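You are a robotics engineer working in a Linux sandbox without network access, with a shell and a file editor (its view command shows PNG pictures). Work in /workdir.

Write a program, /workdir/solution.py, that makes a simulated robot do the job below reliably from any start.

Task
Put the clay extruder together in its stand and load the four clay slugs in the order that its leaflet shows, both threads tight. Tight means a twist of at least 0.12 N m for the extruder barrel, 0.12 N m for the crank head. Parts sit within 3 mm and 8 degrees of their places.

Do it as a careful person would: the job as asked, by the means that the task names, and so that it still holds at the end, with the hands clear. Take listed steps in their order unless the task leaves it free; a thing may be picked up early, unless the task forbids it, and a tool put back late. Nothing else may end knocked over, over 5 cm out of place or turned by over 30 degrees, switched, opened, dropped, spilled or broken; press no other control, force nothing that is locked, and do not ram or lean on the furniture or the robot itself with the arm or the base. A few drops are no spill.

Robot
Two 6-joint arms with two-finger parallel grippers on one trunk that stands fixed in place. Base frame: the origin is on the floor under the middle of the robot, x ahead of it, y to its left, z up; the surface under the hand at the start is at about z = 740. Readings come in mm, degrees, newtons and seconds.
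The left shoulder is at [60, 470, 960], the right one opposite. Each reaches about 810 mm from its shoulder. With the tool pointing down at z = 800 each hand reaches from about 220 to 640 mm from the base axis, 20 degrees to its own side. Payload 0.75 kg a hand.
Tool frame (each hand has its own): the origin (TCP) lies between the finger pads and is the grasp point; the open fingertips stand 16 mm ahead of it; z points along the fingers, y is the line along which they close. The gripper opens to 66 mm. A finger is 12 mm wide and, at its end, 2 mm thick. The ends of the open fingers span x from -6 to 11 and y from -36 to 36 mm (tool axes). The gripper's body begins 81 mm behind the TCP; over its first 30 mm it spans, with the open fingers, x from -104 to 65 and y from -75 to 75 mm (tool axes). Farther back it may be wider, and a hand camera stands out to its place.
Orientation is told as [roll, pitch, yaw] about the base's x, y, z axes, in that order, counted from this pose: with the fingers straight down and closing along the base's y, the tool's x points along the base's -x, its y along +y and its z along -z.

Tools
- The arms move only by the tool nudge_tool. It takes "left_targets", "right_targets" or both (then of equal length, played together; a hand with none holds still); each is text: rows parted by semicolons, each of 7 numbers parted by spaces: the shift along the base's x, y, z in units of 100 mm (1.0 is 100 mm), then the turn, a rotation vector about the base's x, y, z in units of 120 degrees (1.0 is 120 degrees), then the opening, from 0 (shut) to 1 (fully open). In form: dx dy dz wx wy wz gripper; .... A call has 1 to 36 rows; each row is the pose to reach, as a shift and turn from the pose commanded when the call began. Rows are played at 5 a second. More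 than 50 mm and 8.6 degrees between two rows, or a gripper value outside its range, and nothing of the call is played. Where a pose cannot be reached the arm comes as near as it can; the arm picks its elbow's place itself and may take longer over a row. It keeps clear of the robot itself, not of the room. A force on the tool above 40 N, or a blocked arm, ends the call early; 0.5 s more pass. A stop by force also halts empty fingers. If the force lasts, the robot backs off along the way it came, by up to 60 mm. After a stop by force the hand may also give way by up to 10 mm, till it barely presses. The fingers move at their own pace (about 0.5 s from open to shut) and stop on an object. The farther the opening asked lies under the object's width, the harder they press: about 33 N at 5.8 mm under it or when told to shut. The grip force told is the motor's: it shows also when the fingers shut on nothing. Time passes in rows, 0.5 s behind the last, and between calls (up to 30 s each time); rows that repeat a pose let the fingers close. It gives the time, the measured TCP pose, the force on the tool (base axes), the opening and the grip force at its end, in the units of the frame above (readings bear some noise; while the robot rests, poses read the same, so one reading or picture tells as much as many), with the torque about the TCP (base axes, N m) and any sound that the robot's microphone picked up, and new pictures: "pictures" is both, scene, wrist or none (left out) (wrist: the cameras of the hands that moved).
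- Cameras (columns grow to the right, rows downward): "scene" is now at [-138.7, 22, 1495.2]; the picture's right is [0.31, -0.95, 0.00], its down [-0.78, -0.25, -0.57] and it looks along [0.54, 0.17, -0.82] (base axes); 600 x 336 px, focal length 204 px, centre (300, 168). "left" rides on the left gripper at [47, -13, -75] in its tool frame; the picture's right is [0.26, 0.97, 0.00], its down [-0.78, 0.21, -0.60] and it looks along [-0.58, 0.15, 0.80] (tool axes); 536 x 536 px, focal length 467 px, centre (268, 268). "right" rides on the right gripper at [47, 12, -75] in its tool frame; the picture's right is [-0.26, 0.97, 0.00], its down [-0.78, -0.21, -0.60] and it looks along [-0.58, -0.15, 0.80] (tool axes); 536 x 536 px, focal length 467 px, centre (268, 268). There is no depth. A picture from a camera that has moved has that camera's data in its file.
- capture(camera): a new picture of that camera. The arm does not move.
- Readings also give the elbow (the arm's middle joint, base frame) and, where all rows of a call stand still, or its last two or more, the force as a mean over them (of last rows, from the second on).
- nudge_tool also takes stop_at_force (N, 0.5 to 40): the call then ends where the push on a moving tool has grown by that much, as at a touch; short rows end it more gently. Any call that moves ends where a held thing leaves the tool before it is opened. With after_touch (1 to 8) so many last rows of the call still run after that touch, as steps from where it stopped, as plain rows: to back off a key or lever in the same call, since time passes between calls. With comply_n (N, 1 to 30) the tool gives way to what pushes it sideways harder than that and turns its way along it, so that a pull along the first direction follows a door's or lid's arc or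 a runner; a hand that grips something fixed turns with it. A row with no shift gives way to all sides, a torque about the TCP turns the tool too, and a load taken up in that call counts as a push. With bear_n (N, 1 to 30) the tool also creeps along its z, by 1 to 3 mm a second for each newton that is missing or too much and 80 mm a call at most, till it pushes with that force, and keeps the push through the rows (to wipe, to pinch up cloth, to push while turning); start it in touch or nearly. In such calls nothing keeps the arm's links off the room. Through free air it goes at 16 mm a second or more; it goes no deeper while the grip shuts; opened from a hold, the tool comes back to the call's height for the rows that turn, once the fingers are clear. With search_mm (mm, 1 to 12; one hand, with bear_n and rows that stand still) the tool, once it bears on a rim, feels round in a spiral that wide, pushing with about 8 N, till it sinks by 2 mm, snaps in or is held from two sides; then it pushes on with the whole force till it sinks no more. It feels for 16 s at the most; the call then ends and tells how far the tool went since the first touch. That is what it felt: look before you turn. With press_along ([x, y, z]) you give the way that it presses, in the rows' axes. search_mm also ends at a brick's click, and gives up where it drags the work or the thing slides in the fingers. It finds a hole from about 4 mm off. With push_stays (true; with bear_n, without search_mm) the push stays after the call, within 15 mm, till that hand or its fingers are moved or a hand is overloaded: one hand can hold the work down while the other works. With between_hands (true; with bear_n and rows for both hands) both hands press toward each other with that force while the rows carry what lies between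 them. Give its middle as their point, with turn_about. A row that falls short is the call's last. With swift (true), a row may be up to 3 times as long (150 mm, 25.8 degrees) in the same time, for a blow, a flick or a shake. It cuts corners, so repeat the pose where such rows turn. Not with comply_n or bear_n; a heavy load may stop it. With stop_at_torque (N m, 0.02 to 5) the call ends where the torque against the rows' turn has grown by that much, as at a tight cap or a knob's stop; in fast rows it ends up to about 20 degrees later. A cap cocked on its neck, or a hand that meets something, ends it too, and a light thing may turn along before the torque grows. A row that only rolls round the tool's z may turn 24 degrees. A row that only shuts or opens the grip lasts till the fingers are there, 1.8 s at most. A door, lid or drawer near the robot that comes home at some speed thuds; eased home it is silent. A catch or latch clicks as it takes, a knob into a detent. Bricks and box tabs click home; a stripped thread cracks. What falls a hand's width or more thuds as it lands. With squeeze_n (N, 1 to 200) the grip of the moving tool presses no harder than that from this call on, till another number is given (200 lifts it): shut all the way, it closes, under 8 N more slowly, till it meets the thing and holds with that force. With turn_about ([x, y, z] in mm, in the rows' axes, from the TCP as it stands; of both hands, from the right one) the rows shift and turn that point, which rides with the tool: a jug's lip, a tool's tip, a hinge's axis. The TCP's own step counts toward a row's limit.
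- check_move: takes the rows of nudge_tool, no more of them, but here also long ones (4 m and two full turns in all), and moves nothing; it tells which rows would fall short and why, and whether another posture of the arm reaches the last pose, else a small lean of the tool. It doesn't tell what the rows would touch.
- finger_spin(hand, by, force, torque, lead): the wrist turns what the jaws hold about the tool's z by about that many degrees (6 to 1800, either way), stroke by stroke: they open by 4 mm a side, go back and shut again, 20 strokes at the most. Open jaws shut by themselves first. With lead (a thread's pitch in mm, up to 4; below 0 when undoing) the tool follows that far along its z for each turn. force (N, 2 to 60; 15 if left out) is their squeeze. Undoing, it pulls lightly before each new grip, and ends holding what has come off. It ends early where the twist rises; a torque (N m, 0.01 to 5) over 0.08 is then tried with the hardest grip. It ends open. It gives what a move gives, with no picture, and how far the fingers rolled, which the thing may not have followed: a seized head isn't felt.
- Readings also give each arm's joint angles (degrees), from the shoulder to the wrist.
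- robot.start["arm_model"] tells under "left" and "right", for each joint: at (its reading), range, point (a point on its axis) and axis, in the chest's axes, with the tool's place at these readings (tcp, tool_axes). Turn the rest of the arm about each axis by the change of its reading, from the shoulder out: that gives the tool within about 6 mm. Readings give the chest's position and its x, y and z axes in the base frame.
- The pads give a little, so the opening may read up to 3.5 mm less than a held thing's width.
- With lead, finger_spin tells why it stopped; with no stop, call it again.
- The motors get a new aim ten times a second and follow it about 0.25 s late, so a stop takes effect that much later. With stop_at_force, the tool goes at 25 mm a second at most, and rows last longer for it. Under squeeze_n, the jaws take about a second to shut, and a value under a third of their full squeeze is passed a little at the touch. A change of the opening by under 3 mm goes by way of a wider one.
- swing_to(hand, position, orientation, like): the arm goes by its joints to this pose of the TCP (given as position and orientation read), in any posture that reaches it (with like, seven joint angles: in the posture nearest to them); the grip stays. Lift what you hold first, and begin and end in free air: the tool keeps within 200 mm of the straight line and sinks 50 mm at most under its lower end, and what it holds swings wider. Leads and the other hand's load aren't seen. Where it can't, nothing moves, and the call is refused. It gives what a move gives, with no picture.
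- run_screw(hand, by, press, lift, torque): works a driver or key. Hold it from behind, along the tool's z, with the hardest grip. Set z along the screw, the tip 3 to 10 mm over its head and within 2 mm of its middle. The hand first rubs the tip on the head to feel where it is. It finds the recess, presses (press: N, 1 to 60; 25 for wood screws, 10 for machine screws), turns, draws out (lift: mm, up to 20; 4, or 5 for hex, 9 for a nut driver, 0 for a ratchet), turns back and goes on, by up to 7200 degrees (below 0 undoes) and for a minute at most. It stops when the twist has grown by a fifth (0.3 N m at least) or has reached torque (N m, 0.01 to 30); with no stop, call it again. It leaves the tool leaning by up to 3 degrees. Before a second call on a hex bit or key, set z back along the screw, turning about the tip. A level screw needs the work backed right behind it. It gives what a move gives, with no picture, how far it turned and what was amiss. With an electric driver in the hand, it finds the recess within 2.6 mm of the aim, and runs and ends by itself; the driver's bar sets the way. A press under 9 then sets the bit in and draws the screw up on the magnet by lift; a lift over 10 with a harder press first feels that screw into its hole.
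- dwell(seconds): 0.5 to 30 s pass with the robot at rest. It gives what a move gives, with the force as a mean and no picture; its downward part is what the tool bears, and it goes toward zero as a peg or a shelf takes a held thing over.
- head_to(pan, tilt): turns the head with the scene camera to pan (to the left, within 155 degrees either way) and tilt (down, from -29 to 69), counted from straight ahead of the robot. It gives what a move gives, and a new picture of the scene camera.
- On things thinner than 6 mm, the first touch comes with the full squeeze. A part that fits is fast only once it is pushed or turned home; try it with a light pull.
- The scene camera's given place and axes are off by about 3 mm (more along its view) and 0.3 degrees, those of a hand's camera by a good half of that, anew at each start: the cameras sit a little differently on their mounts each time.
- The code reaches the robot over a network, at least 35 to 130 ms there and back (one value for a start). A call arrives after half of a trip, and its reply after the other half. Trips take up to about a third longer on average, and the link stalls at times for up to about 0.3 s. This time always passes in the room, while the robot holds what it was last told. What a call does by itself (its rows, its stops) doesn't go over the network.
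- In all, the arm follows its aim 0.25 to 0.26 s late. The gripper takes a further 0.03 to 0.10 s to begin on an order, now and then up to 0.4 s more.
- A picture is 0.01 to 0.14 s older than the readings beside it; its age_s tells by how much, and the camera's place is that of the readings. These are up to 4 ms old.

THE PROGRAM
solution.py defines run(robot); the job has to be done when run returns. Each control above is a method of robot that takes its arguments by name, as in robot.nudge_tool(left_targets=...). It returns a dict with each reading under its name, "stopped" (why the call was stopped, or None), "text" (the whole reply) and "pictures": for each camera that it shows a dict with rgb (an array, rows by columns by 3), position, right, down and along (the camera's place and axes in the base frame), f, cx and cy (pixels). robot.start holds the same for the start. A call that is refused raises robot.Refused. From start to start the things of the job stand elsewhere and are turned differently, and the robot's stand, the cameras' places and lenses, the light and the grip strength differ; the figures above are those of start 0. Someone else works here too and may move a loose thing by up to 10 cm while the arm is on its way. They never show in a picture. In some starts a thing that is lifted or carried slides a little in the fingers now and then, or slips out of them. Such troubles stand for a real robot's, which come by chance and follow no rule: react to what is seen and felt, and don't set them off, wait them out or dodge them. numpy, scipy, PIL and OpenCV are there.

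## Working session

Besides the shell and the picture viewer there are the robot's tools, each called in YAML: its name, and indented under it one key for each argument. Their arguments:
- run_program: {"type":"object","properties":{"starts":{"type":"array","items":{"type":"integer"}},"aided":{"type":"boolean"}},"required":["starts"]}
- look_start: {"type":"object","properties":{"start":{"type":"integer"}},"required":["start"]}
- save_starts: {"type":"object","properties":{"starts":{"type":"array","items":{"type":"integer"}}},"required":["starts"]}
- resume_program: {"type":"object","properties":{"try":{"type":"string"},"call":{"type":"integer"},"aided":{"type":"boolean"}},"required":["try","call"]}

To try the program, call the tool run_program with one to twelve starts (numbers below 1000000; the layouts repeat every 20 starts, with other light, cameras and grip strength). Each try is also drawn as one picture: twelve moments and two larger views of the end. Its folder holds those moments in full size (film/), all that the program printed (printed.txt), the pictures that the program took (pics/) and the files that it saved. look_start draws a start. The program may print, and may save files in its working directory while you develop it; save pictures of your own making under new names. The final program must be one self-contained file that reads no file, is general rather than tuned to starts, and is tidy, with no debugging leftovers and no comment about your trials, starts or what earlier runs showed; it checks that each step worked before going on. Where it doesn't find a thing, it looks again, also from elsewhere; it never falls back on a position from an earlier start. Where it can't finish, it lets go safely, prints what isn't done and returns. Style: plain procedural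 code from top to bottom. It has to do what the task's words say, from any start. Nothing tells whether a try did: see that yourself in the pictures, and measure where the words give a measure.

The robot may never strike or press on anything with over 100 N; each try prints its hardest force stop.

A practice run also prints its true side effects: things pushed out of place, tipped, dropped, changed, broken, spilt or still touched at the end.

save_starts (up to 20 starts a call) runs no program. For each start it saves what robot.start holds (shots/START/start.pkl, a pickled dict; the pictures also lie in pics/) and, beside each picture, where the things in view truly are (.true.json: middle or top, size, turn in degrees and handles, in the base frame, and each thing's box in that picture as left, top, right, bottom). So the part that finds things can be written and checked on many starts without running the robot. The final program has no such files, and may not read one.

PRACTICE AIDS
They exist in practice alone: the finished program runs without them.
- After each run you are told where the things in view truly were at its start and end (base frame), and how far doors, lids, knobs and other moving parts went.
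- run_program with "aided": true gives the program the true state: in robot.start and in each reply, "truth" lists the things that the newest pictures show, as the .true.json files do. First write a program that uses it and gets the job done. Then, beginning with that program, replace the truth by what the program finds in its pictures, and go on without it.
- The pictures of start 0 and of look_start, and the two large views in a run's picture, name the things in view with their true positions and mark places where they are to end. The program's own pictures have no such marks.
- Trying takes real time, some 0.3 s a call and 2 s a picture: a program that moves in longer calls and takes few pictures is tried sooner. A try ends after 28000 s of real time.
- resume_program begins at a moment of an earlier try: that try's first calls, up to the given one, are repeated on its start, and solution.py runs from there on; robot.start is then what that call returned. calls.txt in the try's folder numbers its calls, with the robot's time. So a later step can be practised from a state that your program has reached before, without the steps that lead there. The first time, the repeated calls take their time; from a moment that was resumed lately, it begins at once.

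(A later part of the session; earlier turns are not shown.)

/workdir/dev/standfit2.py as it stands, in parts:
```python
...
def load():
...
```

```bash
cd /workdir && cat dev/shapefit.py dev/partfit.py dev/an9.py dev/t_scene.py dev/show.py dev/crop.py dev/mont.py dev/table.py dev/calfit.py; cat runs/006_start0/calls.txt | head -30; ls runs/006_start0 runs/007_start2
```

```text
import sys,pickle; sys.path.insert(0,'/workdir/dev')
import kin
from kin import Rof,JI
exec(open('/workdir/dev/src/00_head.py').read());exec(open('/workdir/dev/src/20_fit.py').read())
np.set_printoptions(precision=2,suppress=True,linewidth=200)
def mkview(pic):
    R=np.array([pic['right'],pic['down'],pic['along']]).T;U,_,V=np.linalg.svd(R)
    return dict(R=U@V,p=np.array(pic['position'],float),f=pic['f'],c=np.array([pic['cx'],pic['cy']])-.5,rgb=pic['rgb'],
      smooth=cv2.GaussianBlur(pic['rgb'].astype(np.float32),(0,0),.6),covered=np.zeros(pic['rgb'].shape[:2],np.uint8))
def draw(v,shape,R,p,hf=None,size=500,gamma=1):
    P,uv,n,o=edge_points(v,shape,R,p);im=np.ascontiguousarray(v['rgb'][::-1,::-1,::-1]);uv=535-uv
    if gamma!=1: im=(255*(im/255.)**gamma).astype(np.uint8)
    if not len(uv): return cv2.resize(im,(size,size))
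    cx,cy=(uv.min(0)+uv.max(0))/2;hf=hf or np.ptp(uv,axis=0).max()/2+12
    s=size/(2*hf);M=np.array([[s,0,-(cx-hf)*s],[0,s,-(cy-hf)*s]]);o=cv2.warpAffine(im,M,(size,size),flags=cv2.INTER_CUBIC)
    for u in uv: cv2.circle(o,tuple(int(v) for v in M@np.r_[u,1]*8),8,(0,0,255),-1,cv2.LINE_AA,3)
    return o
def tile(T,cols,out='/workdir/view/tmp.png'):
    T=list(T)
    while len(T)%cols:T.append(T[0]*0)
    cv2.imwrite(out,np.vstack([np.hstack(T[k:k+cols]) for k in range(0,len(T),cols)]))
def dist(v,shape,R,p,U,own):
    out=np.zeros(len(U))
    for k,line in enumerate(outlines(v,shape,R,p)):
        i=own==k
        if not i.any(): continue
        L=project(v,line@R.T+p);a=L[:-1];d=np.diff(L,axis=0);l2=(d*d).sum(1)+1e-12
        w=U[i][:,None]-a;t=((w*d).sum(2)/l2).clip(0,1);e=np.linalg.norm(w-t[...,None]*d,axis=2);j=e.argmin(1);r=np.arange(len(j))
        out[i]=(w[r,j,0]*d[j,1]-w[r,j,1]*d[j,0])/np.sqrt(l2[j])
    return out
def shapefit(obs,build,g,free,widths=(3,2,1.5,1,1,1),verbose=True):
    """obs: dict(v,R,p,spread,[arg]); R,p updated"""
    g=dict(g)
    for o in obs: o.setdefault('R0',o['R']);o.setdefault('p0',o['p'])
    for wd in widths:
        H=np.eye(len(free))*.05;b=np.zeros(len(free));keep=[];res=[]
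        cache={}
        def B(k,arg):
            if (k,arg) not in cache:
                gg=dict(g)
                if k: gg[k]+=.02
                cache[k,arg]=build(gg) if arg is None else build(gg,arg)
            return cache[k,arg]
        for o in obs:
            v,R,p=o['v'],o['R'],o['p'];sh=B(None,o.get('arg'))
            P,uv,n,own=edge_points(v,sh,R,p,3.)
            off,cl=edge_profiles(v,uv,n,int(2*wd+1));m=cl*np.exp(-.5*(off/wd)**2);k=m.argmax(1);r=np.arange(len(k));w=m[r,k]/(m[r,k]+.25)
            U=uv+off[r,k][:,None]*n;d0=dist(v,sh,R,p,U,own);res.append(d0[w>.3])
            Js=np.array([(dist(v,B(k,o.get('arg')),R,p,U,own)-d0)/.02 for k in free]).T
            Jp=np.array([(dist(v,sh,turn(e[3:])@R,p+e[:3],U,own)-d0)/.02 for e in np.eye(6)*.02]).T
            w=w*(np.abs(Js).max(1)<40)*(np.abs(Jp).max(1)<60)/4
            pr=np.diag(1/np.maximum(o['spread'],1e-3)**2);dr=np.r_[p-o['p0'],turn_of(R@o['R0'].T)]
            A=Jp.T*w@Jp+pr;C=Jp.T*w@Js;bp=-Jp.T@(w*d0)-pr@dr;Ai=np.linalg.inv(A)
            H+=Js.T*w@Js-C.T@Ai@C;b+=-Js.T@(w*d0)-C.T@Ai@bp;keep.append((Ai,C,bp))
        s=np.linalg.solve(H,b)
        for k,x in zip(free,s): g[k]+=x
        for o,(Ai,C,bp) in zip(obs,keep):
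            x=Ai@(bp-C@s);o['R']=turn(x[3:])@o['R'];o['p']=o['p']+x[:3]
    if verbose: print({k:'%.2f~%.2f'%(g[k],e) for k,e in zip(free,np.sqrt(np.diag(np.linalg.inv(H))))},'rms',np.concatenate(res).std().round(2))
    return g
def toolview(r,h):
    v=mkview(r['pictures'][h]);R=Rof(r[h+'_orientation']);p=np.array(r[h+'_position'])
    v['R'],v['p']=R.T@v['R'],R.T@(v['p']-p);return v
from standfit2 import *
import json
D=pickle.load(open('dev/calib.pkl','rb'))
OFF={}
for run in('006_start0','005_start11'):
    U=[d for d in D if d['run']==run];W=np.array([1,1,1,3,3,3.])
    A=np.vstack([kin.fk(d['m'],d['q'])[2]*W[:,None] for d in U]);y=np.concatenate([np.r_[d['tp']-d['p'],kin.logR(d['tR']@d['R'].T)]*W for d in U])
    OFF[run]=np.linalg.solve(A.T@A+.02*np.eye(6),A.T@y)
LOG={run:pickle.load(open(f'runs/{run}/log.pkl','rb')) for run in OFF}
def getview(run,i,off=None):
    st,log=LOG[run];l=log[i];h=l['h'];v=handview(l['r'],h)
    if off is None and h=='right': off=OFF[run]
    if off is not None:
        J=kin.fk(kin.model(st,h),v['q'])[2];e=J@off;Rt,pt=v['tool'];dR=turn(e[3:])
        v['R'],v['p']=dR@v['R'],dR@(v['p']-pt)+pt+e[:3]
    return v
def truth(s):
    th={}
    for c in ['scene','left','right']:
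        for t in json.load(open(f'shots/{s}/pics/000_{c}.true.json'))['things']: th[t['name']]=t
    return th
def place(v,px,z):
    return np.r_[at_height(v,535-np.array(px,float),740+z)[:2],740]
if __name__=='__main__':
    print(OFF)
    for s in (0,11): print({n:(t['centre'],t.get('yaw')) for n,t in truth(s).items() if any(k in n for k in ['extruder','slug','die','crank'])})
    # nozzle
    def nozzle(g): return make_shape([lathe([(g['a']-g['cb'],0),(g['a'],g['cb']),(g['a'],g['h']-g['ct']),(g['a']-g['ct'],g['h'])],6)],[loop(g['ri'],g['zi']),loop(g['ro'],g['h'])],1.5)
    g=dict(a=16,h=18,cb=.7,ct=.7,ri=13,zi=16.8,ro=14.3);obs=[]
    for run,i,px,yaw in [('006_start0',73,(270,262),169),('006_start0',74,(274,278),169),('005_start11',23,(380,410),None),('005_start11',31,(300,408),None),('005_start11',29,(280,458),None),('005_start11',25,(300,470),None)]:
        v=getview(run,i);p=place(v,px,18)
        f=max([fit_shape(v,nozzle(g),turn([0,0,y]),p,np.array([9,9,2,.7,.7,10]),15) for y in range(0,60,10)],key=lambda f:f['share'])
        print(i,f['p'],turn_of(f['R']),f['share']);obs.append(dict(v=v,R=f['R'],p=f['p'],spread=np.array([9,9,4,1,1,10])))
    g=shapefit(obs,nozzle,g,['h','cb','ct','ri','zi','ro'],(2,1.5,1,1,1))
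    tile([draw(o['v'],nozzle(g),o['R'],o['p']) for o in obs],3)
    print([o['p'] for o in obs])
from partfit import *
def slug(g): return make_shape([lathe([(9.5-g['cb'],0),(9.5,g['cb']),(9.5,g['h']-g['c']),(9.5-g['c'],g['h'])])],[loop(g['r'],g['z'])],1.5)
g=dict(cb=1,c=1,h=15,r=9,z=14.5);obs=[]
for run,i,px in [('005_start11',60,(297,255)),('005_start11',62,(307,238)),('005_start11',61,(300,250)),('005_start11',59,(295,260)),('006_start0',78,(58,488))]:
    v=getview(run,i);p=place(v,px,15);sp=np.array([9,9,12,3,3,.01]) if run[2]=='5' else np.array([9,9,2,.5,.5,.01])
    f=max([fit_shape(v,slug(g),np.eye(3),p+np.random.randn(3)*3,sp,20) for k in range(20)],key=lambda f:f['share']);print(f['share'],f['p'],turn_of(f['R']))
    obs.append(dict(v=v,R=f['R'],p=f['p'],spread=sp))
g=shapefit(obs,slug,g,['c','cb','r','z'],(2,1.5,1,1))
tile([draw(o['v'],slug(g),o['R'],o['p'],size=320,gamma=.7) for o in obs],5)
import sys,pickle,json,glob,time;sys.path.insert(0,'/workdir')
from solution import *
np.set_printoptions(precision=2,suppress=True,linewidth=200)
def truth(s):
    th={}
    for c in ['scene','left','right']:
        for t in json.load(open(f'shots/{s}/pics/000_{c}.true.json'))['things']: th[t['name']]=t
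    return th
N={'nozzle':'extruder nozzle','die':'die rest','barrel':'extruder barrel','piston':'brass piston','crank':'crank head',**{c:c+' clay slug' for c in SLUG_COLOURS}}
if __name__=='__main__':
  P=[(s,pickle.load(open(f'runs/007_start{s}/log.pkl','rb'))[1][1]['pictures']['scene']) for s in(2,3,7,12,16,18)]
  P+=[(0,pickle.load(open('runs/006_start0/log.pkl','rb'))[1][93]['r']['pictures']['scene']),(11,pickle.load(open('runs/005_start11/log.pkl','rb'))[1][70]['r']['pictures']['scene'])]
  if len(sys.argv)>1: P=[(s,pickle.load(open(f'shots/{s}/start.pkl','rb'))['pictures']['scene']) for s in range(20)]
  for s,pic in P:
    t=time.time();v=make_view(pic);th=truth(s);st=find_stand(v)
    if st is None: print(s,'no stand');continue
    lf=find_leaflet(v,st[1])
    print(s,'stand',(st[1]-th['extruder stand']['centre'])[:2],round(heading(st[0][:,0]),1),'leaflet',lf and ((lf[1]-st[1]).round(),round(heading(lf[0][:,0]),1),read_order(v,lf)),'%.1fs'%(time.time()-t))
    if lf is None or len(sys.argv)>1: continue
    job=dict(area=work_area(st,lf));cover(v,STAND,*st,0) if 0 else 0;out=''
    for n in ('barrel','crank'):
        c=spot(job,v,n);out+=' '+n+':'
        for sc,p in c[:3]:
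            d={k:np.linalg.norm(p[:2]-x['centre'][:2]) for k,x in th.items() if k!='die disc'};k=min(d,key=d.get)
            out+=' %.2f%s'%(sc,'(%d)'%d[k] if k==N[n] and d[k]<20 else '[%s]'%k.split()[-1] if d[k]<45 else '?')
    cl=clutter(job,v);print('  ',out,len(cl),[(c[:2]-st[1][:2],c[3:5]) for c in cl if c[3]>0],'%.1fs'%(time.time()-t))
import sys,pickle,numpy as np
from PIL import Image, ImageDraw
st,log=pickle.load(open(sys.argv[1],'rb'))
idx=[int(a) for a in sys.argv[4:]]; cols=int(sys.argv[2]); size=int(sys.argv[3])
W=Image.new('RGB',(cols*size,((len(idx)+cols-1)//cols)*size))
for k,i in enumerate(idx):
    l=log[i];im=Image.fromarray(l['r']['pictures'][l['h']]['rgb']).rotate(180).resize((size,size),Image.LANCZOS)
    ImageDraw.Draw(im).text((3,3),'%d %s'%(i,l['tag']),fill=(255,255,0));W.paste(im,((k%cols)*size,(k//cols)*size))
W.save('view/tmp.png')
import sys,pickle,numpy as np,cv2
# crop.py log cols size  idx:cx:cy:half ...   (coordinates in the upright picture)
st,log=pickle.load(open(sys.argv[1],'rb'));cols=int(sys.argv[2]);size=int(sys.argv[3]);T=[]
for a in sys.argv[4:]:
    i,cx,cy,hf=map(int,a.split(':'));l=log[i]
    im=l['r']['pictures'][l['h']]['rgb'][::-1,::-1,::-1]
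    s=size/(2*hf);M=np.array([[s,0,-(cx-hf)*s+s/2-.5],[0,s,-(cy-hf)*s+s/2-.5]])
    o=cv2.warpAffine(np.ascontiguousarray(im),M,(size,size),flags=cv2.INTER_CUBIC)
    for v in range((cx-hf)//50*50+50,cx+hf,50): cv2.putText(o,'|%d'%v,(int((v-cx+hf)*s)-2,12),0,.4,(0,255,255))
    for v in range((cy-hf)//50*50+50,cy+hf,50): cv2.putText(o,'-%d'%v,(0,int((v-cy+hf)*s)+4),0,.4,(0,255,255))
    cv2.putText(o,str(i),(size-30,size-8),0,.5,(0,255,255));T.append(o)
while len(T)%cols:T.append(T[0]*0)
cv2.imwrite('view/tmp.png',np.vstack([np.hstack(T[k:k+cols]) for k in range(0,len(T),cols)]))
import sys
from PIL import Image, ImageDraw
# usage: mont.py out cols size files...
out,cols,size=sys.argv[1],int(sys.argv[2]),int(sys.argv[3]); fs=sys.argv[4:]
rows=(len(fs)+cols-1)//cols
W=Image.new('RGB',(cols*size,rows*size))
for i,f in enumerate(fs):
    im=Image.open(f).convert('RGB')
    if im.size[0]==im.size[1]: im=im.rotate(180)
    s=size/max(im.size); im=im.resize((int(im.size[0]*s),int(im.size[1]*s)),Image.LANCZOS)
    d=ImageDraw.Draw(im); d.text((3,3),'/'.join(f.split('/')[-3::2]),fill=(255,255,0))
    W.paste(im,((i%cols)*size,(i//cols)*size))
W.save(out)
import json,glob,pickle
for s in range(20):
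    th={}
    for c in ['scene','left','right']:
        for t in json.load(open(f'shots/{s}/pics/000_{c}.true.json'))['things']:
            th[t['name']]=t
    st=pickle.load(open(f'shots/{s}/start.pkl','rb'))
    print('---',s,st['left_position'],st['right_position'],st['head pan, tilt'],st['chest position'],st['pictures']['scene']['position'],st['pictures']['scene']['f'],st['pictures']['left']['f'],st['pictures']['right']['f'], st['arm_model']['left']['point'][1])
    for n,t in sorted(th.items()):
        if any(k in n for k in ['extruder','slug','die','crank']):
            print('   ',n,t['centre'],t.get('size'),t.get('yaw'),t.get('foot_top_z'))
    print('    others:',[(n,t['centre'][:2]) for n,t in th.items() if not any(k in n for k in ['extruder','slug','die','crank'])])
from kin import *
np.set_printoptions(precision=2,suppress=True,linewidth=200)
D=pickle.load(open('dev/calib.pkl','rb'))
def feats(d,kind):
    p,R,J=fk(d['m'],d['q']);F=[J]
    if 'g' in kind:
        w=p-200*R[:,2];A=J[3:];S=d['m']['pt'][1]
        # lever of hand weight about joints
        c=p-110*R[:,2];Jz=(J[2]+np.radians(np.cross(A.T,c-p)[:,2]))
        F.append((J*Jz/5)[:,[1,2,3,4]])
    if 't' in kind: F.append(np.vstack([R,0*R]))
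    if 'r' in kind: F.append(np.vstack([0*R,R]))
    if 'b' in kind: F.append(np.vstack([np.eye(3),0*R]))
    if 'B' in kind: F.append(np.vstack([0*R,np.eye(3)]))
    return np.hstack(F)
for run in('006_start0','005_start11'):
  for kind in('j','jg','jt','jb','jgt','jtr','jbB','jgtrb'):
    U=[d for d in D if d['run']==run];W=np.array([1,1,1,3,3,3.])
    A=np.vstack([feats(d,kind)*W[:,None] for d in U]);y=np.concatenate([np.r_[d['tp']-d['p'],logR(d['tR']@d['R'].T)]*W for d in U])
    x=np.linalg.solve(A.T@A+.02*np.eye(A.shape[1]),A.T@y);r=(y-A@x).reshape(-1,6)/W
    print(run,kind,'rms',np.sqrt((r**2).mean(0)),x)
1 2.2 s nudge_tool
2 4.2 s nudge_tool
3 5.9 s nudge_tool
4 7.4 s nudge_tool
5 8.8 s nudge_tool
6 10.6 s nudge_tool
7 12.6 s nudge_tool
8 14.1 s nudge_tool
9 15.7 s nudge_tool
10 17.1 s nudge_tool
11 18.9 s nudge_tool
12 20.8 s nudge_tool
13 23.6 s nudge_tool
14 26.2 s nudge_tool
15 28.1 s nudge_tool
16 29.9 s nudge_tool
17 31.5 s nudge_tool
18 32.3 s nudge_tool
19 33.1 s nudge_tool
20 33.9 s nudge_tool
21 34.7 s nudge_tool
22 35.5 s nudge_tool
23 36.3 s nudge_tool
24 37.4 s dwell
25 38.5 s dwell
26 39.6 s dwell
27 40.7 s dwell
28 42.7 s nudge_tool
29 44.7 s nudge_tool
30 46.7 s nudge_tool
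runs/006_start0:
calls.txt
film
film.png
log.pkl
pics
printed.txt
solution.py

runs/007_start2:
calls.txt
film
film.png
log.pkl
pics
printed.txt
solution.py
```

View /workdir/start0/pics/000_scene.png

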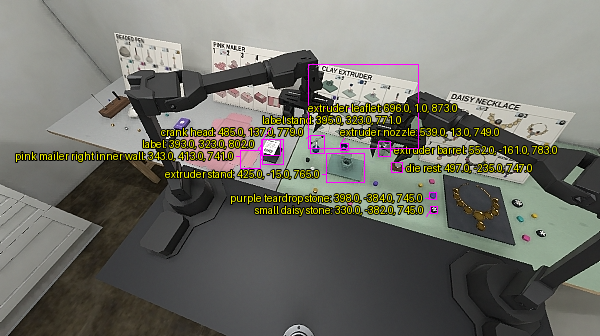

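```bash
cd /workdir && python3 dev/table.py; python3 - <<'E'
import json
d=json.load(open('/workdir/shots/0/pics/000_scene.true.json')) if False else None
import glob
print(glob.glob('/workdir/shots/0/**',recursive=True))
E
```

```text
--- 0 [320.7, 150.4, 1045.5] [333.3, -119.1, 982.6] [17.8, 55.4] [-0.1, -0.1, 960.2] [-138.7   22.  1495.2] 204.3 467.4 467.4 [60.0, 470.0, 0.0]
    black clay slug [413.0, 156.0, 747.0] [19.0, 19.0, 15.0] -100.0 [740.0, 755.0]
    crank head [485.0, 137.0, 779.0] [34.0, 74.0, 79.0] 54.0 [740.0, 819.0]
    die disc [497.0, -235.0, 757.0] [25.0, 25.0, 4.0] -88.0 [755.0, 759.0]
    die rest [497.0, -235.0, 747.0] [50.0, 40.0, 15.0] -88.0 [740.0, 755.0]
    extruder barrel [552.0, -161.0, 783.0] [28.0, 28.0, 85.0] -97.0 [740.0, 825.0]
    extruder leaflet [696.0, 1.0, 873.0] [420.0, 193.0, 265.0] -93.0 [740.0, 1005.0]
    extruder nozzle [539.0, 13.0, 749.0] [37.0, 32.0, 18.0] 169.0 [740.0, 758.0]
    extruder stand [425.0, -15.0, 765.0] [150.0, 110.0, 51.0] -90.0 [740.0, 791.0]
    purple clay slug [379.0, -153.0, 747.0] [19.0, 19.0, 15.0] -7.0 [740.0, 755.0]
    white clay slug [370.0, 121.0, 747.0] [19.0, 19.0, 15.0] -46.0 [740.0, 755.0]
    others: [('label', [393.0, 323.0]), ('oval teal stone', [365.0, -335.0]), ('label stand', [395.0, 323.0]), ('small daisy stone', [330.0, -382.0]), ('purple teardrop stone', [398.0, -384.0]), ('pink mailer right inner wall', [343.0, 413.0])]
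--- 1 [316.1, 159.2, 1072.4] [271.9, -101.4, 1078.6] [-6.7, 46.8] [0.1, 0.0, 959.9] [-127.7   -9.3 1506.5] 201.1 467.4 467.4 [60.0, 470.0, 0.0]
    black clay slug [310.0, -76.0, 747.0] [19.0, 19.0, 15.0] 73.0 [740.0, 755.0]
    crank head [513.0, 129.0, 779.0] [34.0, 74.0, 79.0] 106.0 [740.0, 819.0]
    die disc [482.0, -169.0, 757.0] [25.0, 25.0, 4.0] -98.0 [755.0, 759.0]
    die rest [482.0, -169.0, 747.0] [50.0, 40.0, 15.0] -98.0 [740.0, 755.0]
    extruder barrel [254.0, 104.0, 783.0] [28.0, 28.0, 85.0] 131.0 [740.0, 825.0]
    extruder nozzle [527.0, -43.0, 749.0] [37.0, 32.0, 18.0] 36.0 [740.0, 758.0]
    extruder stand [425.0, -15.0, 765.0] [150.0, 110.0, 51.0] -90.0 [740.0, 791.0]
    pink clay slug [538.0, 204.0, 747.0] [19.0, 19.0, 15.0] -50.0 [740.0, 755.0]
    purple clay slug [343.0, -152.0, 747.0] [19.0, 19.0, 15.0] -107.0 [740.0, 755.0]
    white clay slug [411.0, 117.0, 747.0] [19.0, 19.0, 15.0] 113.0 [740.0, 755.0]
    others: [('brass piston', [310.0, 95.0]), ('label', [393.0, 323.0]), ('label stand', [395.0, 323.0]), ('pink mailer right inner wall', [343.0, 413.0]), ('oval teal stone', [365.0, -335.0]), ('pink mailer right wall top', [343.0, 444.0])]
--- 2 [447.9, 349.4, 1005.5] [353.5, -0.0, 954.5] [-10.0, 53.4] [-0.0, 0.0, 960.1] [-134.4  -12.7 1497.7] 273.0 467.4 467.4 [60.0, 470.0, 0.0]
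    black clay slug [385.0, 292.0, 747.0] [19.0, 19.0, 15.0] 3.0 [740.0, 755.0]
    crank head [350.0, 110.0, 779.0] [34.0, 74.0, 79.0] -121.0 [740.0, 819.0]
    die disc [573.0, -113.0, 757.0] [25.0, 25.0, 4.0] -110.0 [755.0, 759.0]
    die rest [573.0, -113.0, 747.0] [50.0, 40.0, 15.0] -110.0 [740.0, 755.0]
    extruder barrel [351.0, -195.0, 783.0] [28.0, 28.0, 85.0] 142.0 [740.0, 825.0]
    extruder nozzle [534.0, 231.0, 749.0] [37.0, 32.0, 18.0] -48.0 [740.0, 758.0]
    extruder stand [475.0, 85.0, 765.0] [150.0, 110.0, 51.0] -90.0 [740.0, 791.0]
    pink clay slug [302.0, 240.0, 747.0] [19.0, 19.0, 15.0] -122.0 [740.0, 755.0]
    purple clay slug [424.0, 252.0, 747.0] [19.0, 19.0, 15.0] -28.0 [740.0, 755.0]
    white clay slug [453.0, 204.0, 747.0] [19.0, 19.0, 15.0] -113.0 [740.0, 755.0]
    others: [('brass piston', [413.0, -71.0]), ('label', [443.0, 423.0]), ('label stand', [445.0, 423.0]), ('pink mailer right inner wall', [393.0, 513.0]), ('pink mailer right wall top', [393.0, 544.0]), ('small daisy stone', [380.0, -282.0])]
--- 3 [375.2, 185.3, 1010.2] [336.6, -109.6, 1002.6] [-9.5, 43.9] [-0.0, -0.0, 960.1] [-126.   -13.6 1510.7] 230.6 467.4 467.4 [60.0, 470.0, 0.0]
    crank head [456.0, 142.0, 779.0] [34.0, 74.0, 79.0] 147.0 [740.0, 819.0]
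    die disc [402.0, -212.0, 757.0] [25.0, 25.0, 4.0] -95.0 [755.0, 759.0]
    die rest [402.0, -212.0, 747.0] [50.0, 40.0, 15.0] -95.0 [740.0, 755.0]
    extruder barrel [384.0, 6.0, 783.0] [28.0, 28.0, 85.0] -38.0 [740.0, 825.0]
    extruder nozzle [605.0, -53.0, 749.0] [37.0, 32.0, 18.0] 104.0 [740.0, 758.0]
    extruder stand [475.0, -15.0, 765.0] [150.0, 110.0, 51.0] -90.0 [740.0, 791.0]
    white clay slug [615.0, 21.0, 747.0] [19.0, 19.0, 15.0] -88.0 [740.0, 755.0]
    others: [('brass piston', [526.0, 121.0]), ('label', [443.0, 323.0]), ('label stand', [445.0, 323.0]), ('pink mailer right inner wall', [393.0, 413.0]), ('oval teal stone', [415.0, -335.0]), ('pink mailer right wall top', [393.0, 444.0]), ('small daisy stone', [380.0, -382.0]), ('pink mailer right outer wall', [393.0, 475.0]), ('purple teardrop stone', [448.0, -384.0])]
--- 4 [476.5, 336.8, 989.7] [283.5, -61.9, 1066.0] [22.8, 53.4] [-0.0, 0.1, 959.9] [-139.    28.5 1497.7] 278.5 467.4 467.4 [60.0, 470.0, 0.0]
    black clay slug [353.0, 189.0, 747.0] [19.0, 19.0, 15.0] 164.0 [740.0, 755.0]
    crank head [459.0, 239.0, 779.0] [34.0, 74.0, 79.0] 157.0 [740.0, 819.0]
    die disc [474.0, -81.0, 757.0] [25.0, 25.0, 4.0] -87.0 [755.0, 759.0]
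    extruder barrel [298.0, 55.0, 783.0] [28.0, 28.0, 85.0] -143.0 [740.0, 825.0]
    extruder nozzle [289.0, -39.0, 749.0] [37.0, 32.0, 18.0] -137.0 [740.0, 758.0]
    extruder stand [425.0, 85.0, 765.0] [150.0, 110.0, 51.0] -90.0 [740.0, 791.0]
    pink clay slug [543.0, 40.0, 747.0] [19.0, 19.0, 15.0] -46.0 [740.0, 755.0]
    purple clay slug [276.0, 276.0, 747.0] [19.0, 19.0, 15.0] 175.0 [740.0, 755.0]
    white clay slug [248.0, 113.0, 747.0] [19.0, 19.0, 15.0] -48.0 [740.0, 755.0]
    others: [('brass piston', [403.0, -155.0]), ('label', [393.0, 423.0]), ('label stand', [395.0, 423.0]), ('pink mailer right inner wall', [343.0, 513.0]), ('pink mailer right back ear', [421.0, 584.0]), ('pink mailer right lid wing', [503.0, 591.0]), ('pink mailer right outer wall', [343.0, 575.0])]
--- 5 [332.1, 123.7, 1010.5] [262.5, -121.7, 1079.3] [-9.7, 52.8] [0.1, 0.1, 960.1] [-133.8  -12.5 1498.4] 237.9 467.4 467.4 [60.0, 470.0, 0.0]
    black clay slug [333.0, 157.0, 747.0] [19.0, 19.0, 15.0] -120.0 [740.0, 755.0]
    crank head [498.0, -181.0, 779.0] [34.0, 74.0, 79.0] 146.0 [740.0, 819.0]
    die disc [336.0, -91.0, 757.0] [25.0, 25.0, 4.0] -115.0 [755.0, 759.0]
    die rest [336.0, -91.0, 747.0] [50.0, 40.0, 15.0] -115.0 [740.0, 755.0]
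    extruder barrel [238.0, 74.0, 783.0] [28.0, 28.0, 85.0] 2.0 [740.0, 825.0]
    extruder nozzle [531.0, 5.0, 749.0] [37.0, 32.0, 18.0] 164.0 [740.0, 758.0]
    extruder stand [425.0, 35.0, 765.0] [150.0, 110.0, 51.0] -90.0 [740.0, 791.0]
    pink clay slug [320.0, 2.0, 747.0] [19.0, 19.0, 15.0] -125.0 [740.0, 755.0]
    purple clay slug [490.0, 170.0, 747.0] [19.0, 19.0, 15.0] 75.0 [740.0, 755.0]
    white clay slug [405.0, -122.0, 747.0] [19.0, 19.0, 15.0] 29.0 [740.0, 755.0]
    others: [('brass piston', [518.0, 70.0]), ('label', [393.0, 373.0]), ('label stand', [395.0, 373.0]), ('oval teal stone', [365.0, -285.0]), ('small daisy stone', [330.0, -332.0]), ('round yellow stone', [430.0, -285.0])]
--- 6 [270.1, 106.3, 1074.7] [301.4, -186.4, 1081.0] [-2.2, 53.7] [-0.0, -0.2, 960.2] [-133.6   -2.8 1497.2] 250.5 467.4 467.4 [60.0, 470.0, 0.0]
    black clay slug [383.0, -14.0, 747.0] [19.0, 19.0, 15.0] -7.0 [740.0, 755.0]
    crank head [440.0, 178.0, 779.0] [34.0, 74.0, 79.0] 131.0 [740.0, 819.0]
    die disc [490.0, -130.0, 757.0] [25.0, 25.0, 4.0] -59.0 [755.0, 759.0]
    die rest [490.0, -130.0, 747.0] [50.0, 40.0, 15.0] -59.0 [740.0, 755.0]
    extruder barrel [515.0, 191.0, 783.0] [28.0, 28.0, 85.0] 13.0 [740.0, 825.0]
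    extruder nozzle [442.0, -216.0, 749.0] [37.0, 32.0, 18.0] 96.0 [740.0, 758.0]
    extruder stand [475.0, 35.0, 765.0] [150.0, 110.0, 51.0] -90.0 [740.0, 791.0]
    pink clay slug [554.0, -85.0, 747.0] [19.0, 19.0, 15.0] 173.0 [740.0, 755.0]
    purple clay slug [368.0, 71.0, 747.0] [19.0, 19.0, 15.0] -134.0 [740.0, 755.0]
    white clay slug [333.0, 12.0, 747.0] [19.0, 19.0, 15.0] 99.0 [740.0, 755.0]
    others: [('brass piston', [423.0, -124.0]), ('oval teal stone', [415.0, -285.0]), ('small daisy stone', [380.0, -332.0]), ('round yellow stone', [480.0, -285.0]), ('purple teardrop stone', [448.0, -334.0]), ('label', [443.0, 373.0])]
--- 7 [323.4, 266.1, 1061.7] [353.2, 19.2, 954.4] [18.7, 61.0] [0.0, 0.1, 960.1] [-144.9   21.1 1488.4] 269.1 467.4 467.4 [60.0, 470.0, 0.0]
    black clay slug [559.0, 335.0, 747.0] [19.0, 19.0, 15.0] 52.0 [740.0, 755.0]
    crank head [516.0, 269.0, 779.0] [34.0, 74.0, 79.0] -70.0 [740.0, 819.0]
    die disc [392.0, -37.0, 757.0] [25.0, 25.0, 4.0] -73.0 [755.0, 759.0]
    die rest [392.0, -37.0, 747.0] [50.0, 40.0, 15.0] -73.0 [740.0, 755.0]
    extruder barrel [489.0, -67.0, 783.0] [28.0, 28.0, 85.0] -6.0 [740.0, 825.0]
    extruder nozzle [298.0, 185.0, 749.0] [37.0, 32.0, 18.0] -57.0 [740.0, 758.0]
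    extruder stand [425.0, 135.0, 765.0] [150.0, 110.0, 51.0] -90.0 [740.0, 791.0]
    pink clay slug [453.0, 19.0, 747.0] [19.0, 19.0, 15.0] 71.0 [740.0, 755.0]
    purple clay slug [444.0, 245.0, 747.0] [19.0, 19.0, 15.0] 59.0 [740.0, 755.0]
    white clay slug [278.0, 128.0, 747.0] [19.0, 19.0, 15.0] 168.0 [740.0, 755.0]
    others: [('brass piston', [248.0, 49.0]), ('oval teal stone', [365.0, -185.0]), ('round yellow stone', [430.0, -185.0]), ('small daisy stone', [330.0, -232.0]), ('purple teardrop stone', [398.0, -234.0]), ('label', [393.0, 473.0])]
--- 8 [339.7, 101.4, 1024.3] [344.1, -238.6, 1037.8] [-1.7, 53.6] [0.0, -0.1, 960.0] [-133.4   -2.1 1497.4] 261.7 467.4 467.4 [60.0, 470.0, 0.0]
    black clay slug [226.0, 144.0, 747.0] [19.0, 19.0, 15.0] 120.0 [740.0, 755.0]
    crank head [425.0, 119.0, 779.0] [34.0, 74.0, 79.0] 128.0 [740.0, 819.0]
    die disc [448.0, -144.0, 757.0] [25.0, 25.0, 4.0] -111.0 [755.0, 759.0]
    die rest [448.0, -144.0, 747.0] [50.0, 40.0, 15.0] -111.0 [740.0, 755.0]
    extruder barrel [318.0, 116.0, 783.0] [28.0, 28.0, 85.0] -175.0 [740.0, 825.0]
    extruder nozzle [449.0, -240.0, 749.0] [37.0, 32.0, 18.0] 160.0 [740.0, 758.0]
    extruder stand [375.0, -15.0, 765.0] [150.0, 110.0, 51.0] -90.0 [740.0, 791.0]
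    pink clay slug [238.0, 15.0, 747.0] [19.0, 19.0, 15.0] -72.0 [740.0, 755.0]
    purple clay slug [374.0, -124.0, 747.0] [19.0, 19.0, 15.0] -153.0 [740.0, 755.0]
    others: [('brass piston', [318.0, -143.0]), ('oval teal stone', [315.0, -335.0]), ('round yellow stone', [380.0, -335.0]), ('label', [343.0, 323.0]), ('purple teardrop stone', [348.0, -384.0]), ('small daisy stone', [280.0, -382.0]), ('square pink stone', [415.0, -382.0])]
--- 9 [366.8, 389.5, 1036.4] [289.8, -10.4, 1039.4] [13.1, 60.6] [0.1, -0.0, 960.0] [-142.8   15.  1488.8] 258.9 467.4 467.4 [60.0, 470.0, 0.0]
    crank head [421.0, 242.0, 779.0] [34.0, 74.0, 79.0] -178.0 [740.0, 819.0]
    die disc [540.0, -14.0, 757.0] [25.0, 25.0, 4.0] -74.0 [755.0, 759.0]
    extruder barrel [341.0, -25.0, 783.0] [28.0, 28.0, 85.0] 152.0 [740.0, 825.0]
    extruder nozzle [538.0, 118.0, 749.0] [37.0, 32.0, 18.0] 51.0 [740.0, 758.0]
    extruder stand [425.0, 85.0, 765.0] [150.0, 110.0, 51.0] -90.0 [740.0, 791.0]
    pink clay slug [262.0, 217.0, 747.0] [19.0, 19.0, 15.0] -123.0 [740.0, 755.0]
    white clay slug [268.0, 174.0, 747.0] [19.0, 19.0, 15.0] -45.0 [740.0, 755.0]
    others: [('brass piston', [336.0, 30.0]), ('label', [393.0, 423.0]), ('label stand', [395.0, 423.0]), ('pink mailer right inner wall', [343.0, 513.0]), ('pink mailer right wall top', [343.0, 544.0]), ('pink mailer right outer wall', [343.0, 575.0]), ('pink mailer right back ear', [421.0, 584.0]), ('pink mailer right front ear', [265.0, 584.0]), ('pink mailer right lid wing', [503.0, 591.0])]
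--- 10 [369.5, 262.4, 1023.8] [280.9, -71.3, 1064.4] [-11.5, 45.3] [0.2, 0.1, 960.1] [-127.5  -16.2 1508.7] 240.4 467.4 467.4 [60.0, 470.0, 0.0]
    black clay slug [332.0, 82.0, 747.0] [19.0, 19.0, 15.0] 91.0 [740.0, 755.0]
    crank head [523.0, 206.0, 779.0] [34.0, 74.0, 79.0] 106.0 [740.0, 819.0]
    die disc [350.0, -107.0, 757.0] [25.0, 25.0, 4.0] -104.0 [755.0, 759.0]
    die rest [350.0, -107.0, 747.0] [50.0, 40.0, 15.0] -104.0 [740.0, 755.0]
    extruder barrel [449.0, 207.0, 783.0] [28.0, 28.0, 85.0] -9.0 [740.0, 825.0]
    extruder nozzle [531.0, 7.0, 749.0] [37.0, 32.0, 18.0] 32.0 [740.0, 758.0]
    extruder stand [425.0, 85.0, 765.0] [150.0, 110.0, 51.0] -90.0 [740.0, 791.0]
    pink clay slug [368.0, 300.0, 747.0] [19.0, 19.0, 15.0] -1.0 [740.0, 755.0]
    purple clay slug [299.0, 141.0, 747.0] [19.0, 19.0, 15.0] 99.0 [740.0, 755.0]
    others: [('brass piston', [360.0, -188.0]), ('label', [393.0, 423.0]), ('label stand', [395.0, 423.0]), ('oval teal stone', [365.0, -235.0]), ('pink mailer right inner wall', [343.0, 513.0]), ('small daisy stone', [330.0, -282.0]), ('round yellow stone', [430.0, -235.0])]
--- 11 [278.7, 79.4, 1061.2] [373.2, -188.8, 1017.2] [9.4, 64.0] [-0.1, -0.1, 960.1] [-145.8   10.1 1485.1] 240.0 467.4 467.4 [60.0, 470.0, 0.0]
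    crank head [489.0, 43.0, 779.0] [34.0, 74.0, 79.0] -140.0 [740.0, 819.0]
    die disc [311.0, -198.0, 757.0] [25.0, 25.0, 4.0] -105.0 [755.0, 759.0]
    die rest [311.0, -198.0, 747.0] [50.0, 40.0, 15.0] -105.0 [740.0, 755.0]
    extruder barrel [417.0, 118.0, 783.0] [28.0, 28.0, 85.0] -132.0 [740.0, 825.0]
    extruder leaflet [666.0, -114.0, 873.0] [420.0, 193.0, 265.0] -96.0 [740.0, 1005.0]
    extruder nozzle [492.0, -127.0, 749.0] [37.0, 32.0, 18.0] -9.0 [740.0, 758.0]
    extruder stand [375.0, -65.0, 765.0] [150.0, 110.0, 51.0] -90.0 [740.0, 791.0]
    pink clay slug [298.0, 93.0, 747.0] [19.0, 19.0, 15.0] 103.0 [740.0, 755.0]
    purple clay slug [279.0, 29.0, 747.0] [19.0, 19.0, 15.0] 128.0 [740.0, 755.0]
    others: [('brass piston', [490.0, -177.0]), ('label', [343.0, 273.0]), ('round yellow stone', [380.0, -385.0]), ('oval teal stone', [315.0, -385.0]), ('label stand', [345.0, 273.0]), ('purple teardrop stone', [348.0, -434.0]), ('square pink stone', [415.0, -432.0])]
--- 12 [402.4, 282.0, 988.3] [337.8, -107.0, 1031.4] [4.2, 62.3] [0.0, -0.2, 960.0] [-143.2    4.7 1487. ] 206.9 467.4 467.4 [60.0, 470.0, 0.0]
    crank head [377.0, 257.0, 779.0] [34.0, 74.0, 79.0] -127.0 [740.0, 819.0]
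    die rest [274.0, -54.0, 747.0] [50.0, 40.0, 15.0] -81.0 [740.0, 755.0]
    extruder barrel [464.0, -3.0, 783.0] [28.0, 28.0, 85.0] 84.0 [740.0, 825.0]
    extruder leaflet [619.0, 68.0, 873.0] [420.0, 193.0, 265.0] -90.0 [740.0, 1005.0]
    extruder nozzle [445.0, -150.0, 749.0] [37.0, 32.0, 18.0] 69.0 [740.0, 758.0]
    extruder stand [375.0, 85.0, 765.0] [150.0, 110.0, 51.0] -90.0 [740.0, 791.0]
    pink clay slug [359.0, -28.0, 747.0] [19.0, 19.0, 15.0] -175.0 [740.0, 755.0]
    others: [('brass piston', [455.0, -61.0]), ('label', [343.0, 423.0]), ('label stand', [345.0, 423.0]), ('oval teal stone', [315.0, -235.0]), ('round yellow stone', [380.0, -235.0]), ('purple teardrop stone', [348.0, -284.0]), ('small daisy stone', [280.0, -282.0]), ('square pink stone', [415.0, -282.0]), ('pink mailer right inner wall', [293.0, 513.0])]
--- 13 [262.3, 123.8, 1072.9] [389.8, -149.6, 957.6] [-16.6, 63.2] [0.0, -0.1, 959.9] [-146.7  -18.  1485.9] 237.5 467.4 467.4 [60.0, 470.0, 0.0]
    black clay slug [512.0, 293.0, 747.0] [19.0, 19.0, 15.0] 91.0 [740.0, 755.0]
    crank head [422.0, 223.0, 779.0] [34.0, 74.0, 79.0] 54.0 [740.0, 819.0]
    die disc [299.0, -44.0, 757.0] [25.0, 25.0, 4.0] -88.0 [755.0, 759.0]
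    die rest [299.0, -44.0, 747.0] [50.0, 40.0, 15.0] -88.0 [740.0, 755.0]
    extruder barrel [533.0, -19.0, 783.0] [28.0, 28.0, 85.0] -161.0 [740.0, 825.0]
    extruder nozzle [333.0, -184.0, 749.0] [37.0, 32.0, 18.0] 97.0 [740.0, 758.0]
    extruder stand [425.0, 85.0, 765.0] [150.0, 110.0, 51.0] -90.0 [740.0, 791.0]
    pink clay slug [399.0, -101.0, 747.0] [19.0, 19.0, 15.0] -71.0 [740.0, 755.0]
    purple clay slug [536.0, 43.0, 747.0] [19.0, 19.0, 15.0] -170.0 [740.0, 755.0]
    white clay slug [539.0, 174.0, 747.0] [19.0, 19.0, 15.0] 44.0 [740.0, 755.0]
    others: [('brass piston', [475.0, -29.0]), ('oval teal stone', [365.0, -235.0]), ('round yellow stone', [430.0, -235.0]), ('purple teardrop stone', [398.0, -284.0]), ('small daisy stone', [330.0, -282.0]), ('square pink stone', [465.0, -282.0])]
--- 14 [278.8, 79.6, 1059.4] [315.2, -162.2, 1051.8] [-4.7, 44.8] [0.0, -0.0, 959.9] [-125.8   -6.6 1509.4] 228.0 467.4 467.4 [60.0, 470.0, 0.0]
    black clay slug [450.0, 129.0, 747.0] [19.0, 19.0, 15.0] 43.0 [740.0, 755.0]
    crank head [314.0, 55.0, 779.0] [34.0, 74.0, 79.0] 13.0 [740.0, 819.0]
    die disc [381.0, -200.0, 757.0] [25.0, 25.0, 4.0] -91.0 [755.0, 759.0]
    die rest [381.0, -200.0, 747.0] [50.0, 40.0, 15.0] -91.0 [740.0, 755.0]
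    extruder barrel [307.0, -176.0, 783.0] [28.0, 28.0, 85.0] -143.0 [740.0, 825.0]
    extruder nozzle [460.0, -272.0, 749.0] [37.0, 32.0, 18.0] 77.0 [740.0, 758.0]
    extruder stand [425.0, -15.0, 765.0] [150.0, 110.0, 51.0] -90.0 [740.0, 791.0]
    pink clay slug [320.0, -34.0, 747.0] [19.0, 19.0, 15.0] 164.0 [740.0, 755.0]
    purple clay slug [410.0, 134.0, 747.0] [19.0, 19.0, 15.0] -170.0 [740.0, 755.0]
    others: [('brass piston', [548.0, -89.0]), ('oval teal stone', [365.0, -335.0]), ('round yellow stone', [430.0, -335.0]), ('label', [393.0, 323.0]), ('small daisy stone', [330.0, -382.0]), ('purple teardrop stone', [398.0, -384.0]), ('label stand', [395.0, 323.0])]
--- 15 [275.3, 91.7, 1074.2] [325.4, -138.8, 1006.5] [-13.7, 55.5] [0.1, -0.1, 959.9] [-137.5  -16.9 1495. ] 238.5 467.4 467.4 [60.0, 470.0, 0.0]
    black clay slug [548.0, -34.0, 747.0] [19.0, 19.0, 15.0] -89.0 [740.0, 755.0]
    crank head [439.0, 62.0, 779.0] [34.0, 74.0, 79.0] -17.0 [740.0, 819.0]
    die rest [425.0, -325.0, 747.0] [50.0, 40.0, 15.0] -115.0 [740.0, 755.0]
    extruder barrel [552.0, -388.0, 783.0] [28.0, 28.0, 85.0] -164.0 [740.0, 825.0]
    extruder leaflet [722.0, -113.0, 873.0] [420.0, 193.0, 265.0] -105.0 [740.0, 1005.0]
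    extruder nozzle [273.0, 90.0, 749.0] [37.0, 32.0, 18.0] 95.0 [740.0, 758.0]
    extruder stand [425.0, -115.0, 765.0] [150.0, 110.0, 51.0] -90.0 [740.0, 791.0]
    purple clay slug [519.0, -133.0, 747.0] [19.0, 19.0, 15.0] 172.0 [740.0, 755.0]
    white clay slug [447.0, -5.0, 747.0] [19.0, 19.0, 15.0] 166.0 [740.0, 755.0]
    others: [('brass piston', [369.0, 78.0]), ('label', [393.0, 223.0]), ('label stand', [395.0, 223.0]), ('pink mailer right inner wall', [343.0, 313.0]), ('pink mailer right wall top', [343.0, 344.0]), ('small daisy stone', [330.0, -482.0]), ('pink mailer right outer wall', [343.0, 375.0])]
--- 16 [377.0, 181.5, 979.2] [284.9, -55.8, 1083.9] [0.0, 60.4] [-0.0, -0.0, 960.2] [-140.9   -0.  1489. ] 203.3 467.4 467.4 [60.0, 470.0, 0.0]
    black clay slug [580.0, 99.0, 747.0] [19.0, 19.0, 15.0] -19.0 [740.0, 755.0]
    crank head [369.0, 326.0, 779.0] [34.0, 74.0, 79.0] -57.0 [740.0, 819.0]
    die disc [519.0, -127.0, 757.0] [25.0, 25.0, 4.0] -109.0 [755.0, 759.0]
    die rest [519.0, -127.0, 747.0] [50.0, 40.0, 15.0] -109.0 [740.0, 755.0]
    extruder barrel [371.0, 21.0, 783.0] [28.0, 28.0, 85.0] 95.0 [740.0, 825.0]
    extruder leaflet [736.0, 31.0, 873.0] [420.0, 193.0, 265.0] -93.0 [740.0, 1005.0]
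    extruder nozzle [572.0, -33.0, 749.0] [37.0, 32.0, 18.0] -39.0 [740.0, 758.0]
    extruder stand [475.0, 85.0, 765.0] [150.0, 110.0, 51.0] -90.0 [740.0, 791.0]
    pink clay slug [337.0, 83.0, 747.0] [19.0, 19.0, 15.0] 157.0 [740.0, 755.0]
    purple clay slug [577.0, 53.0, 747.0] [19.0, 19.0, 15.0] 28.0 [740.0, 755.0]
    others: [('brass piston', [364.0, -148.0]), ('label', [443.0, 423.0]), ('label stand', [445.0, 423.0]), ('oval teal stone', [415.0, -235.0]), ('pink mailer right inner wall', [393.0, 513.0]), ('small daisy stone', [380.0, -282.0])]
--- 17 [375.0, 184.9, 1010.0] [279.0, -79.3, 1065.7] [-17.6, 47.2] [-0.0, 0.1, 960.0] [-131.2  -24.  1506. ] 200.4 467.4 467.4 [60.0, 470.0, 0.0]
    black clay slug [460.0, 117.0, 747.0] [19.0, 19.0, 15.0] -64.0 [740.0, 755.0]
    crank head [415.0, 123.0, 779.0] [34.0, 74.0, 79.0] -1.0 [740.0, 819.0]
    die disc [380.0, -232.0, 757.0] [25.0, 25.0, 4.0] -109.0 [755.0, 759.0]
    die rest [380.0, -232.0, 747.0] [50.0, 40.0, 15.0] -109.0 [740.0, 755.0]
    extruder barrel [528.0, -93.0, 783.0] [28.0, 28.0, 85.0] 1.0 [740.0, 825.0]
    extruder nozzle [284.0, -110.0, 749.0] [37.0, 32.0, 18.0] 69.0 [740.0, 758.0]
    extruder stand [425.0, -15.0, 765.0] [150.0, 110.0, 51.0] -90.0 [740.0, 791.0]
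    pink clay slug [334.0, 46.0, 747.0] [19.0, 19.0, 15.0] -67.0 [740.0, 755.0]
    purple clay slug [519.0, -51.0, 747.0] [19.0, 19.0, 15.0] 174.0 [740.0, 755.0]
    white clay slug [478.0, 200.0, 747.0] [19.0, 19.0, 15.0] -57.0 [740.0, 755.0]
    others: [('label', [393.0, 323.0]), ('label stand', [395.0, 323.0]), ('pink mailer right inner wall', [343.0, 413.0]), ('pink mailer right wall top', [343.0, 444.0]), ('pink mailer right outer wall', [343.0, 475.0]), ('pink mailer right back ear', [421.0, 484.0])]
--- 18 [339.9, 98.7, 1029.2] [324.5, -142.0, 1059.9] [-11.3, 56.8] [0.0, -0.0, 960.1] [-138.2  -13.7 1493.4] 216.0 467.4 467.4 [60.0, 470.0, 0.0]
    black clay slug [499.0, 194.0, 747.0] [19.0, 19.0, 15.0] -72.0 [740.0, 755.0]
    crank head [555.0, 225.0, 779.0] [34.0, 74.0, 79.0] 19.0 [740.0, 819.0]
    die disc [606.0, -36.0, 757.0] [25.0, 25.0, 4.0] -101.0 [755.0, 759.0]
    die rest [606.0, -36.0, 747.0] [50.0, 40.0, 15.0] -101.0 [740.0, 755.0]
    extruder barrel [395.0, -236.0, 783.0] [28.0, 28.0, 85.0] 67.0 [740.0, 825.0]
    extruder nozzle [549.0, -183.0, 749.0] [37.0, 32.0, 18.0] -124.0 [740.0, 758.0]
    extruder stand [475.0, 35.0, 765.0] [150.0, 110.0, 51.0] -90.0 [740.0, 791.0]
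    purple clay slug [370.0, -64.0, 747.0] [19.0, 19.0, 15.0] 85.0 [740.0, 755.0]
    white clay slug [408.0, 191.0, 747.0] [19.0, 19.0, 15.0] 56.0 [740.0, 755.0]
    others: [('brass piston', [361.0, -126.0]), ('oval teal stone', [415.0, -285.0]), ('label', [443.0, 373.0]), ('small daisy stone', [380.0, -332.0]), ('round yellow stone', [480.0, -285.0]), ('label stand', [445.0, 373.0]), ('square pink stone', [515.0, -332.0])]
--- 19 [378.2, 318.6, 995.1] [290.0, 2.3, 1037.3] [-4.2, 46.1] [-0.0, 0.2, 960.1] [-126.8   -5.8 1507.4] 256.5 467.4 467.4 [60.0, 470.0, 0.0]
    black clay slug [412.0, 207.0, 747.0] [19.0, 19.0, 15.0] -100.0 [740.0, 755.0]
    crank head [413.0, 312.0, 779.0] [34.0, 74.0, 79.0] 146.0 [740.0, 819.0]
    die disc [434.0, -112.0, 757.0] [25.0, 25.0, 4.0] -77.0 [755.0, 759.0]
    die rest [434.0, -112.0, 747.0] [50.0, 40.0, 15.0] -77.0 [740.0, 755.0]
    extruder barrel [349.0, -110.0, 783.0] [28.0, 28.0, 85.0] -124.0 [740.0, 825.0]
    extruder nozzle [520.0, -43.0, 749.0] [37.0, 32.0, 18.0] -85.0 [740.0, 758.0]
    extruder stand [425.0, 85.0, 765.0] [150.0, 110.0, 51.0] -90.0 [740.0, 791.0]
    purple clay slug [334.0, 310.0, 747.0] [19.0, 19.0, 15.0] 129.0 [740.0, 755.0]
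    white clay slug [263.0, -100.0, 747.0] [19.0, 19.0, 15.0] -15.0 [740.0, 755.0]
    others: [('brass piston', [405.0, -34.0]), ('label', [393.0, 423.0]), ('label stand', [395.0, 423.0]), ('pink mailer right inner wall', [343.0, 513.0]), ('pink mailer right wall top', [343.0, 544.0]), ('pink mailer right outer wall', [343.0, 575.0]), ('pink mailer right back ear', [421.0, 584.0])]
['/workdir/shots/0/', '/workdir/shots/0/start.pkl', '/workdir/shots/0/pics', '/workdir/shots/0/pics/000_scene.png', '/workdir/shots/0/pics/000_left.json', '/workdir/shots/0/pics/000_left.png', '/workdir/shots/0/pics/000_scene.json', '/workdir/shots/0/pics/000_scene.true.json', '/workdir/shots/0/pics/000_right.true.json', '/workdir/shots/0/pics/000_right.png', '/workdir/shots/0/pics/000_left.true.json', '/workdir/shots/0/pics/000_right.json']
```

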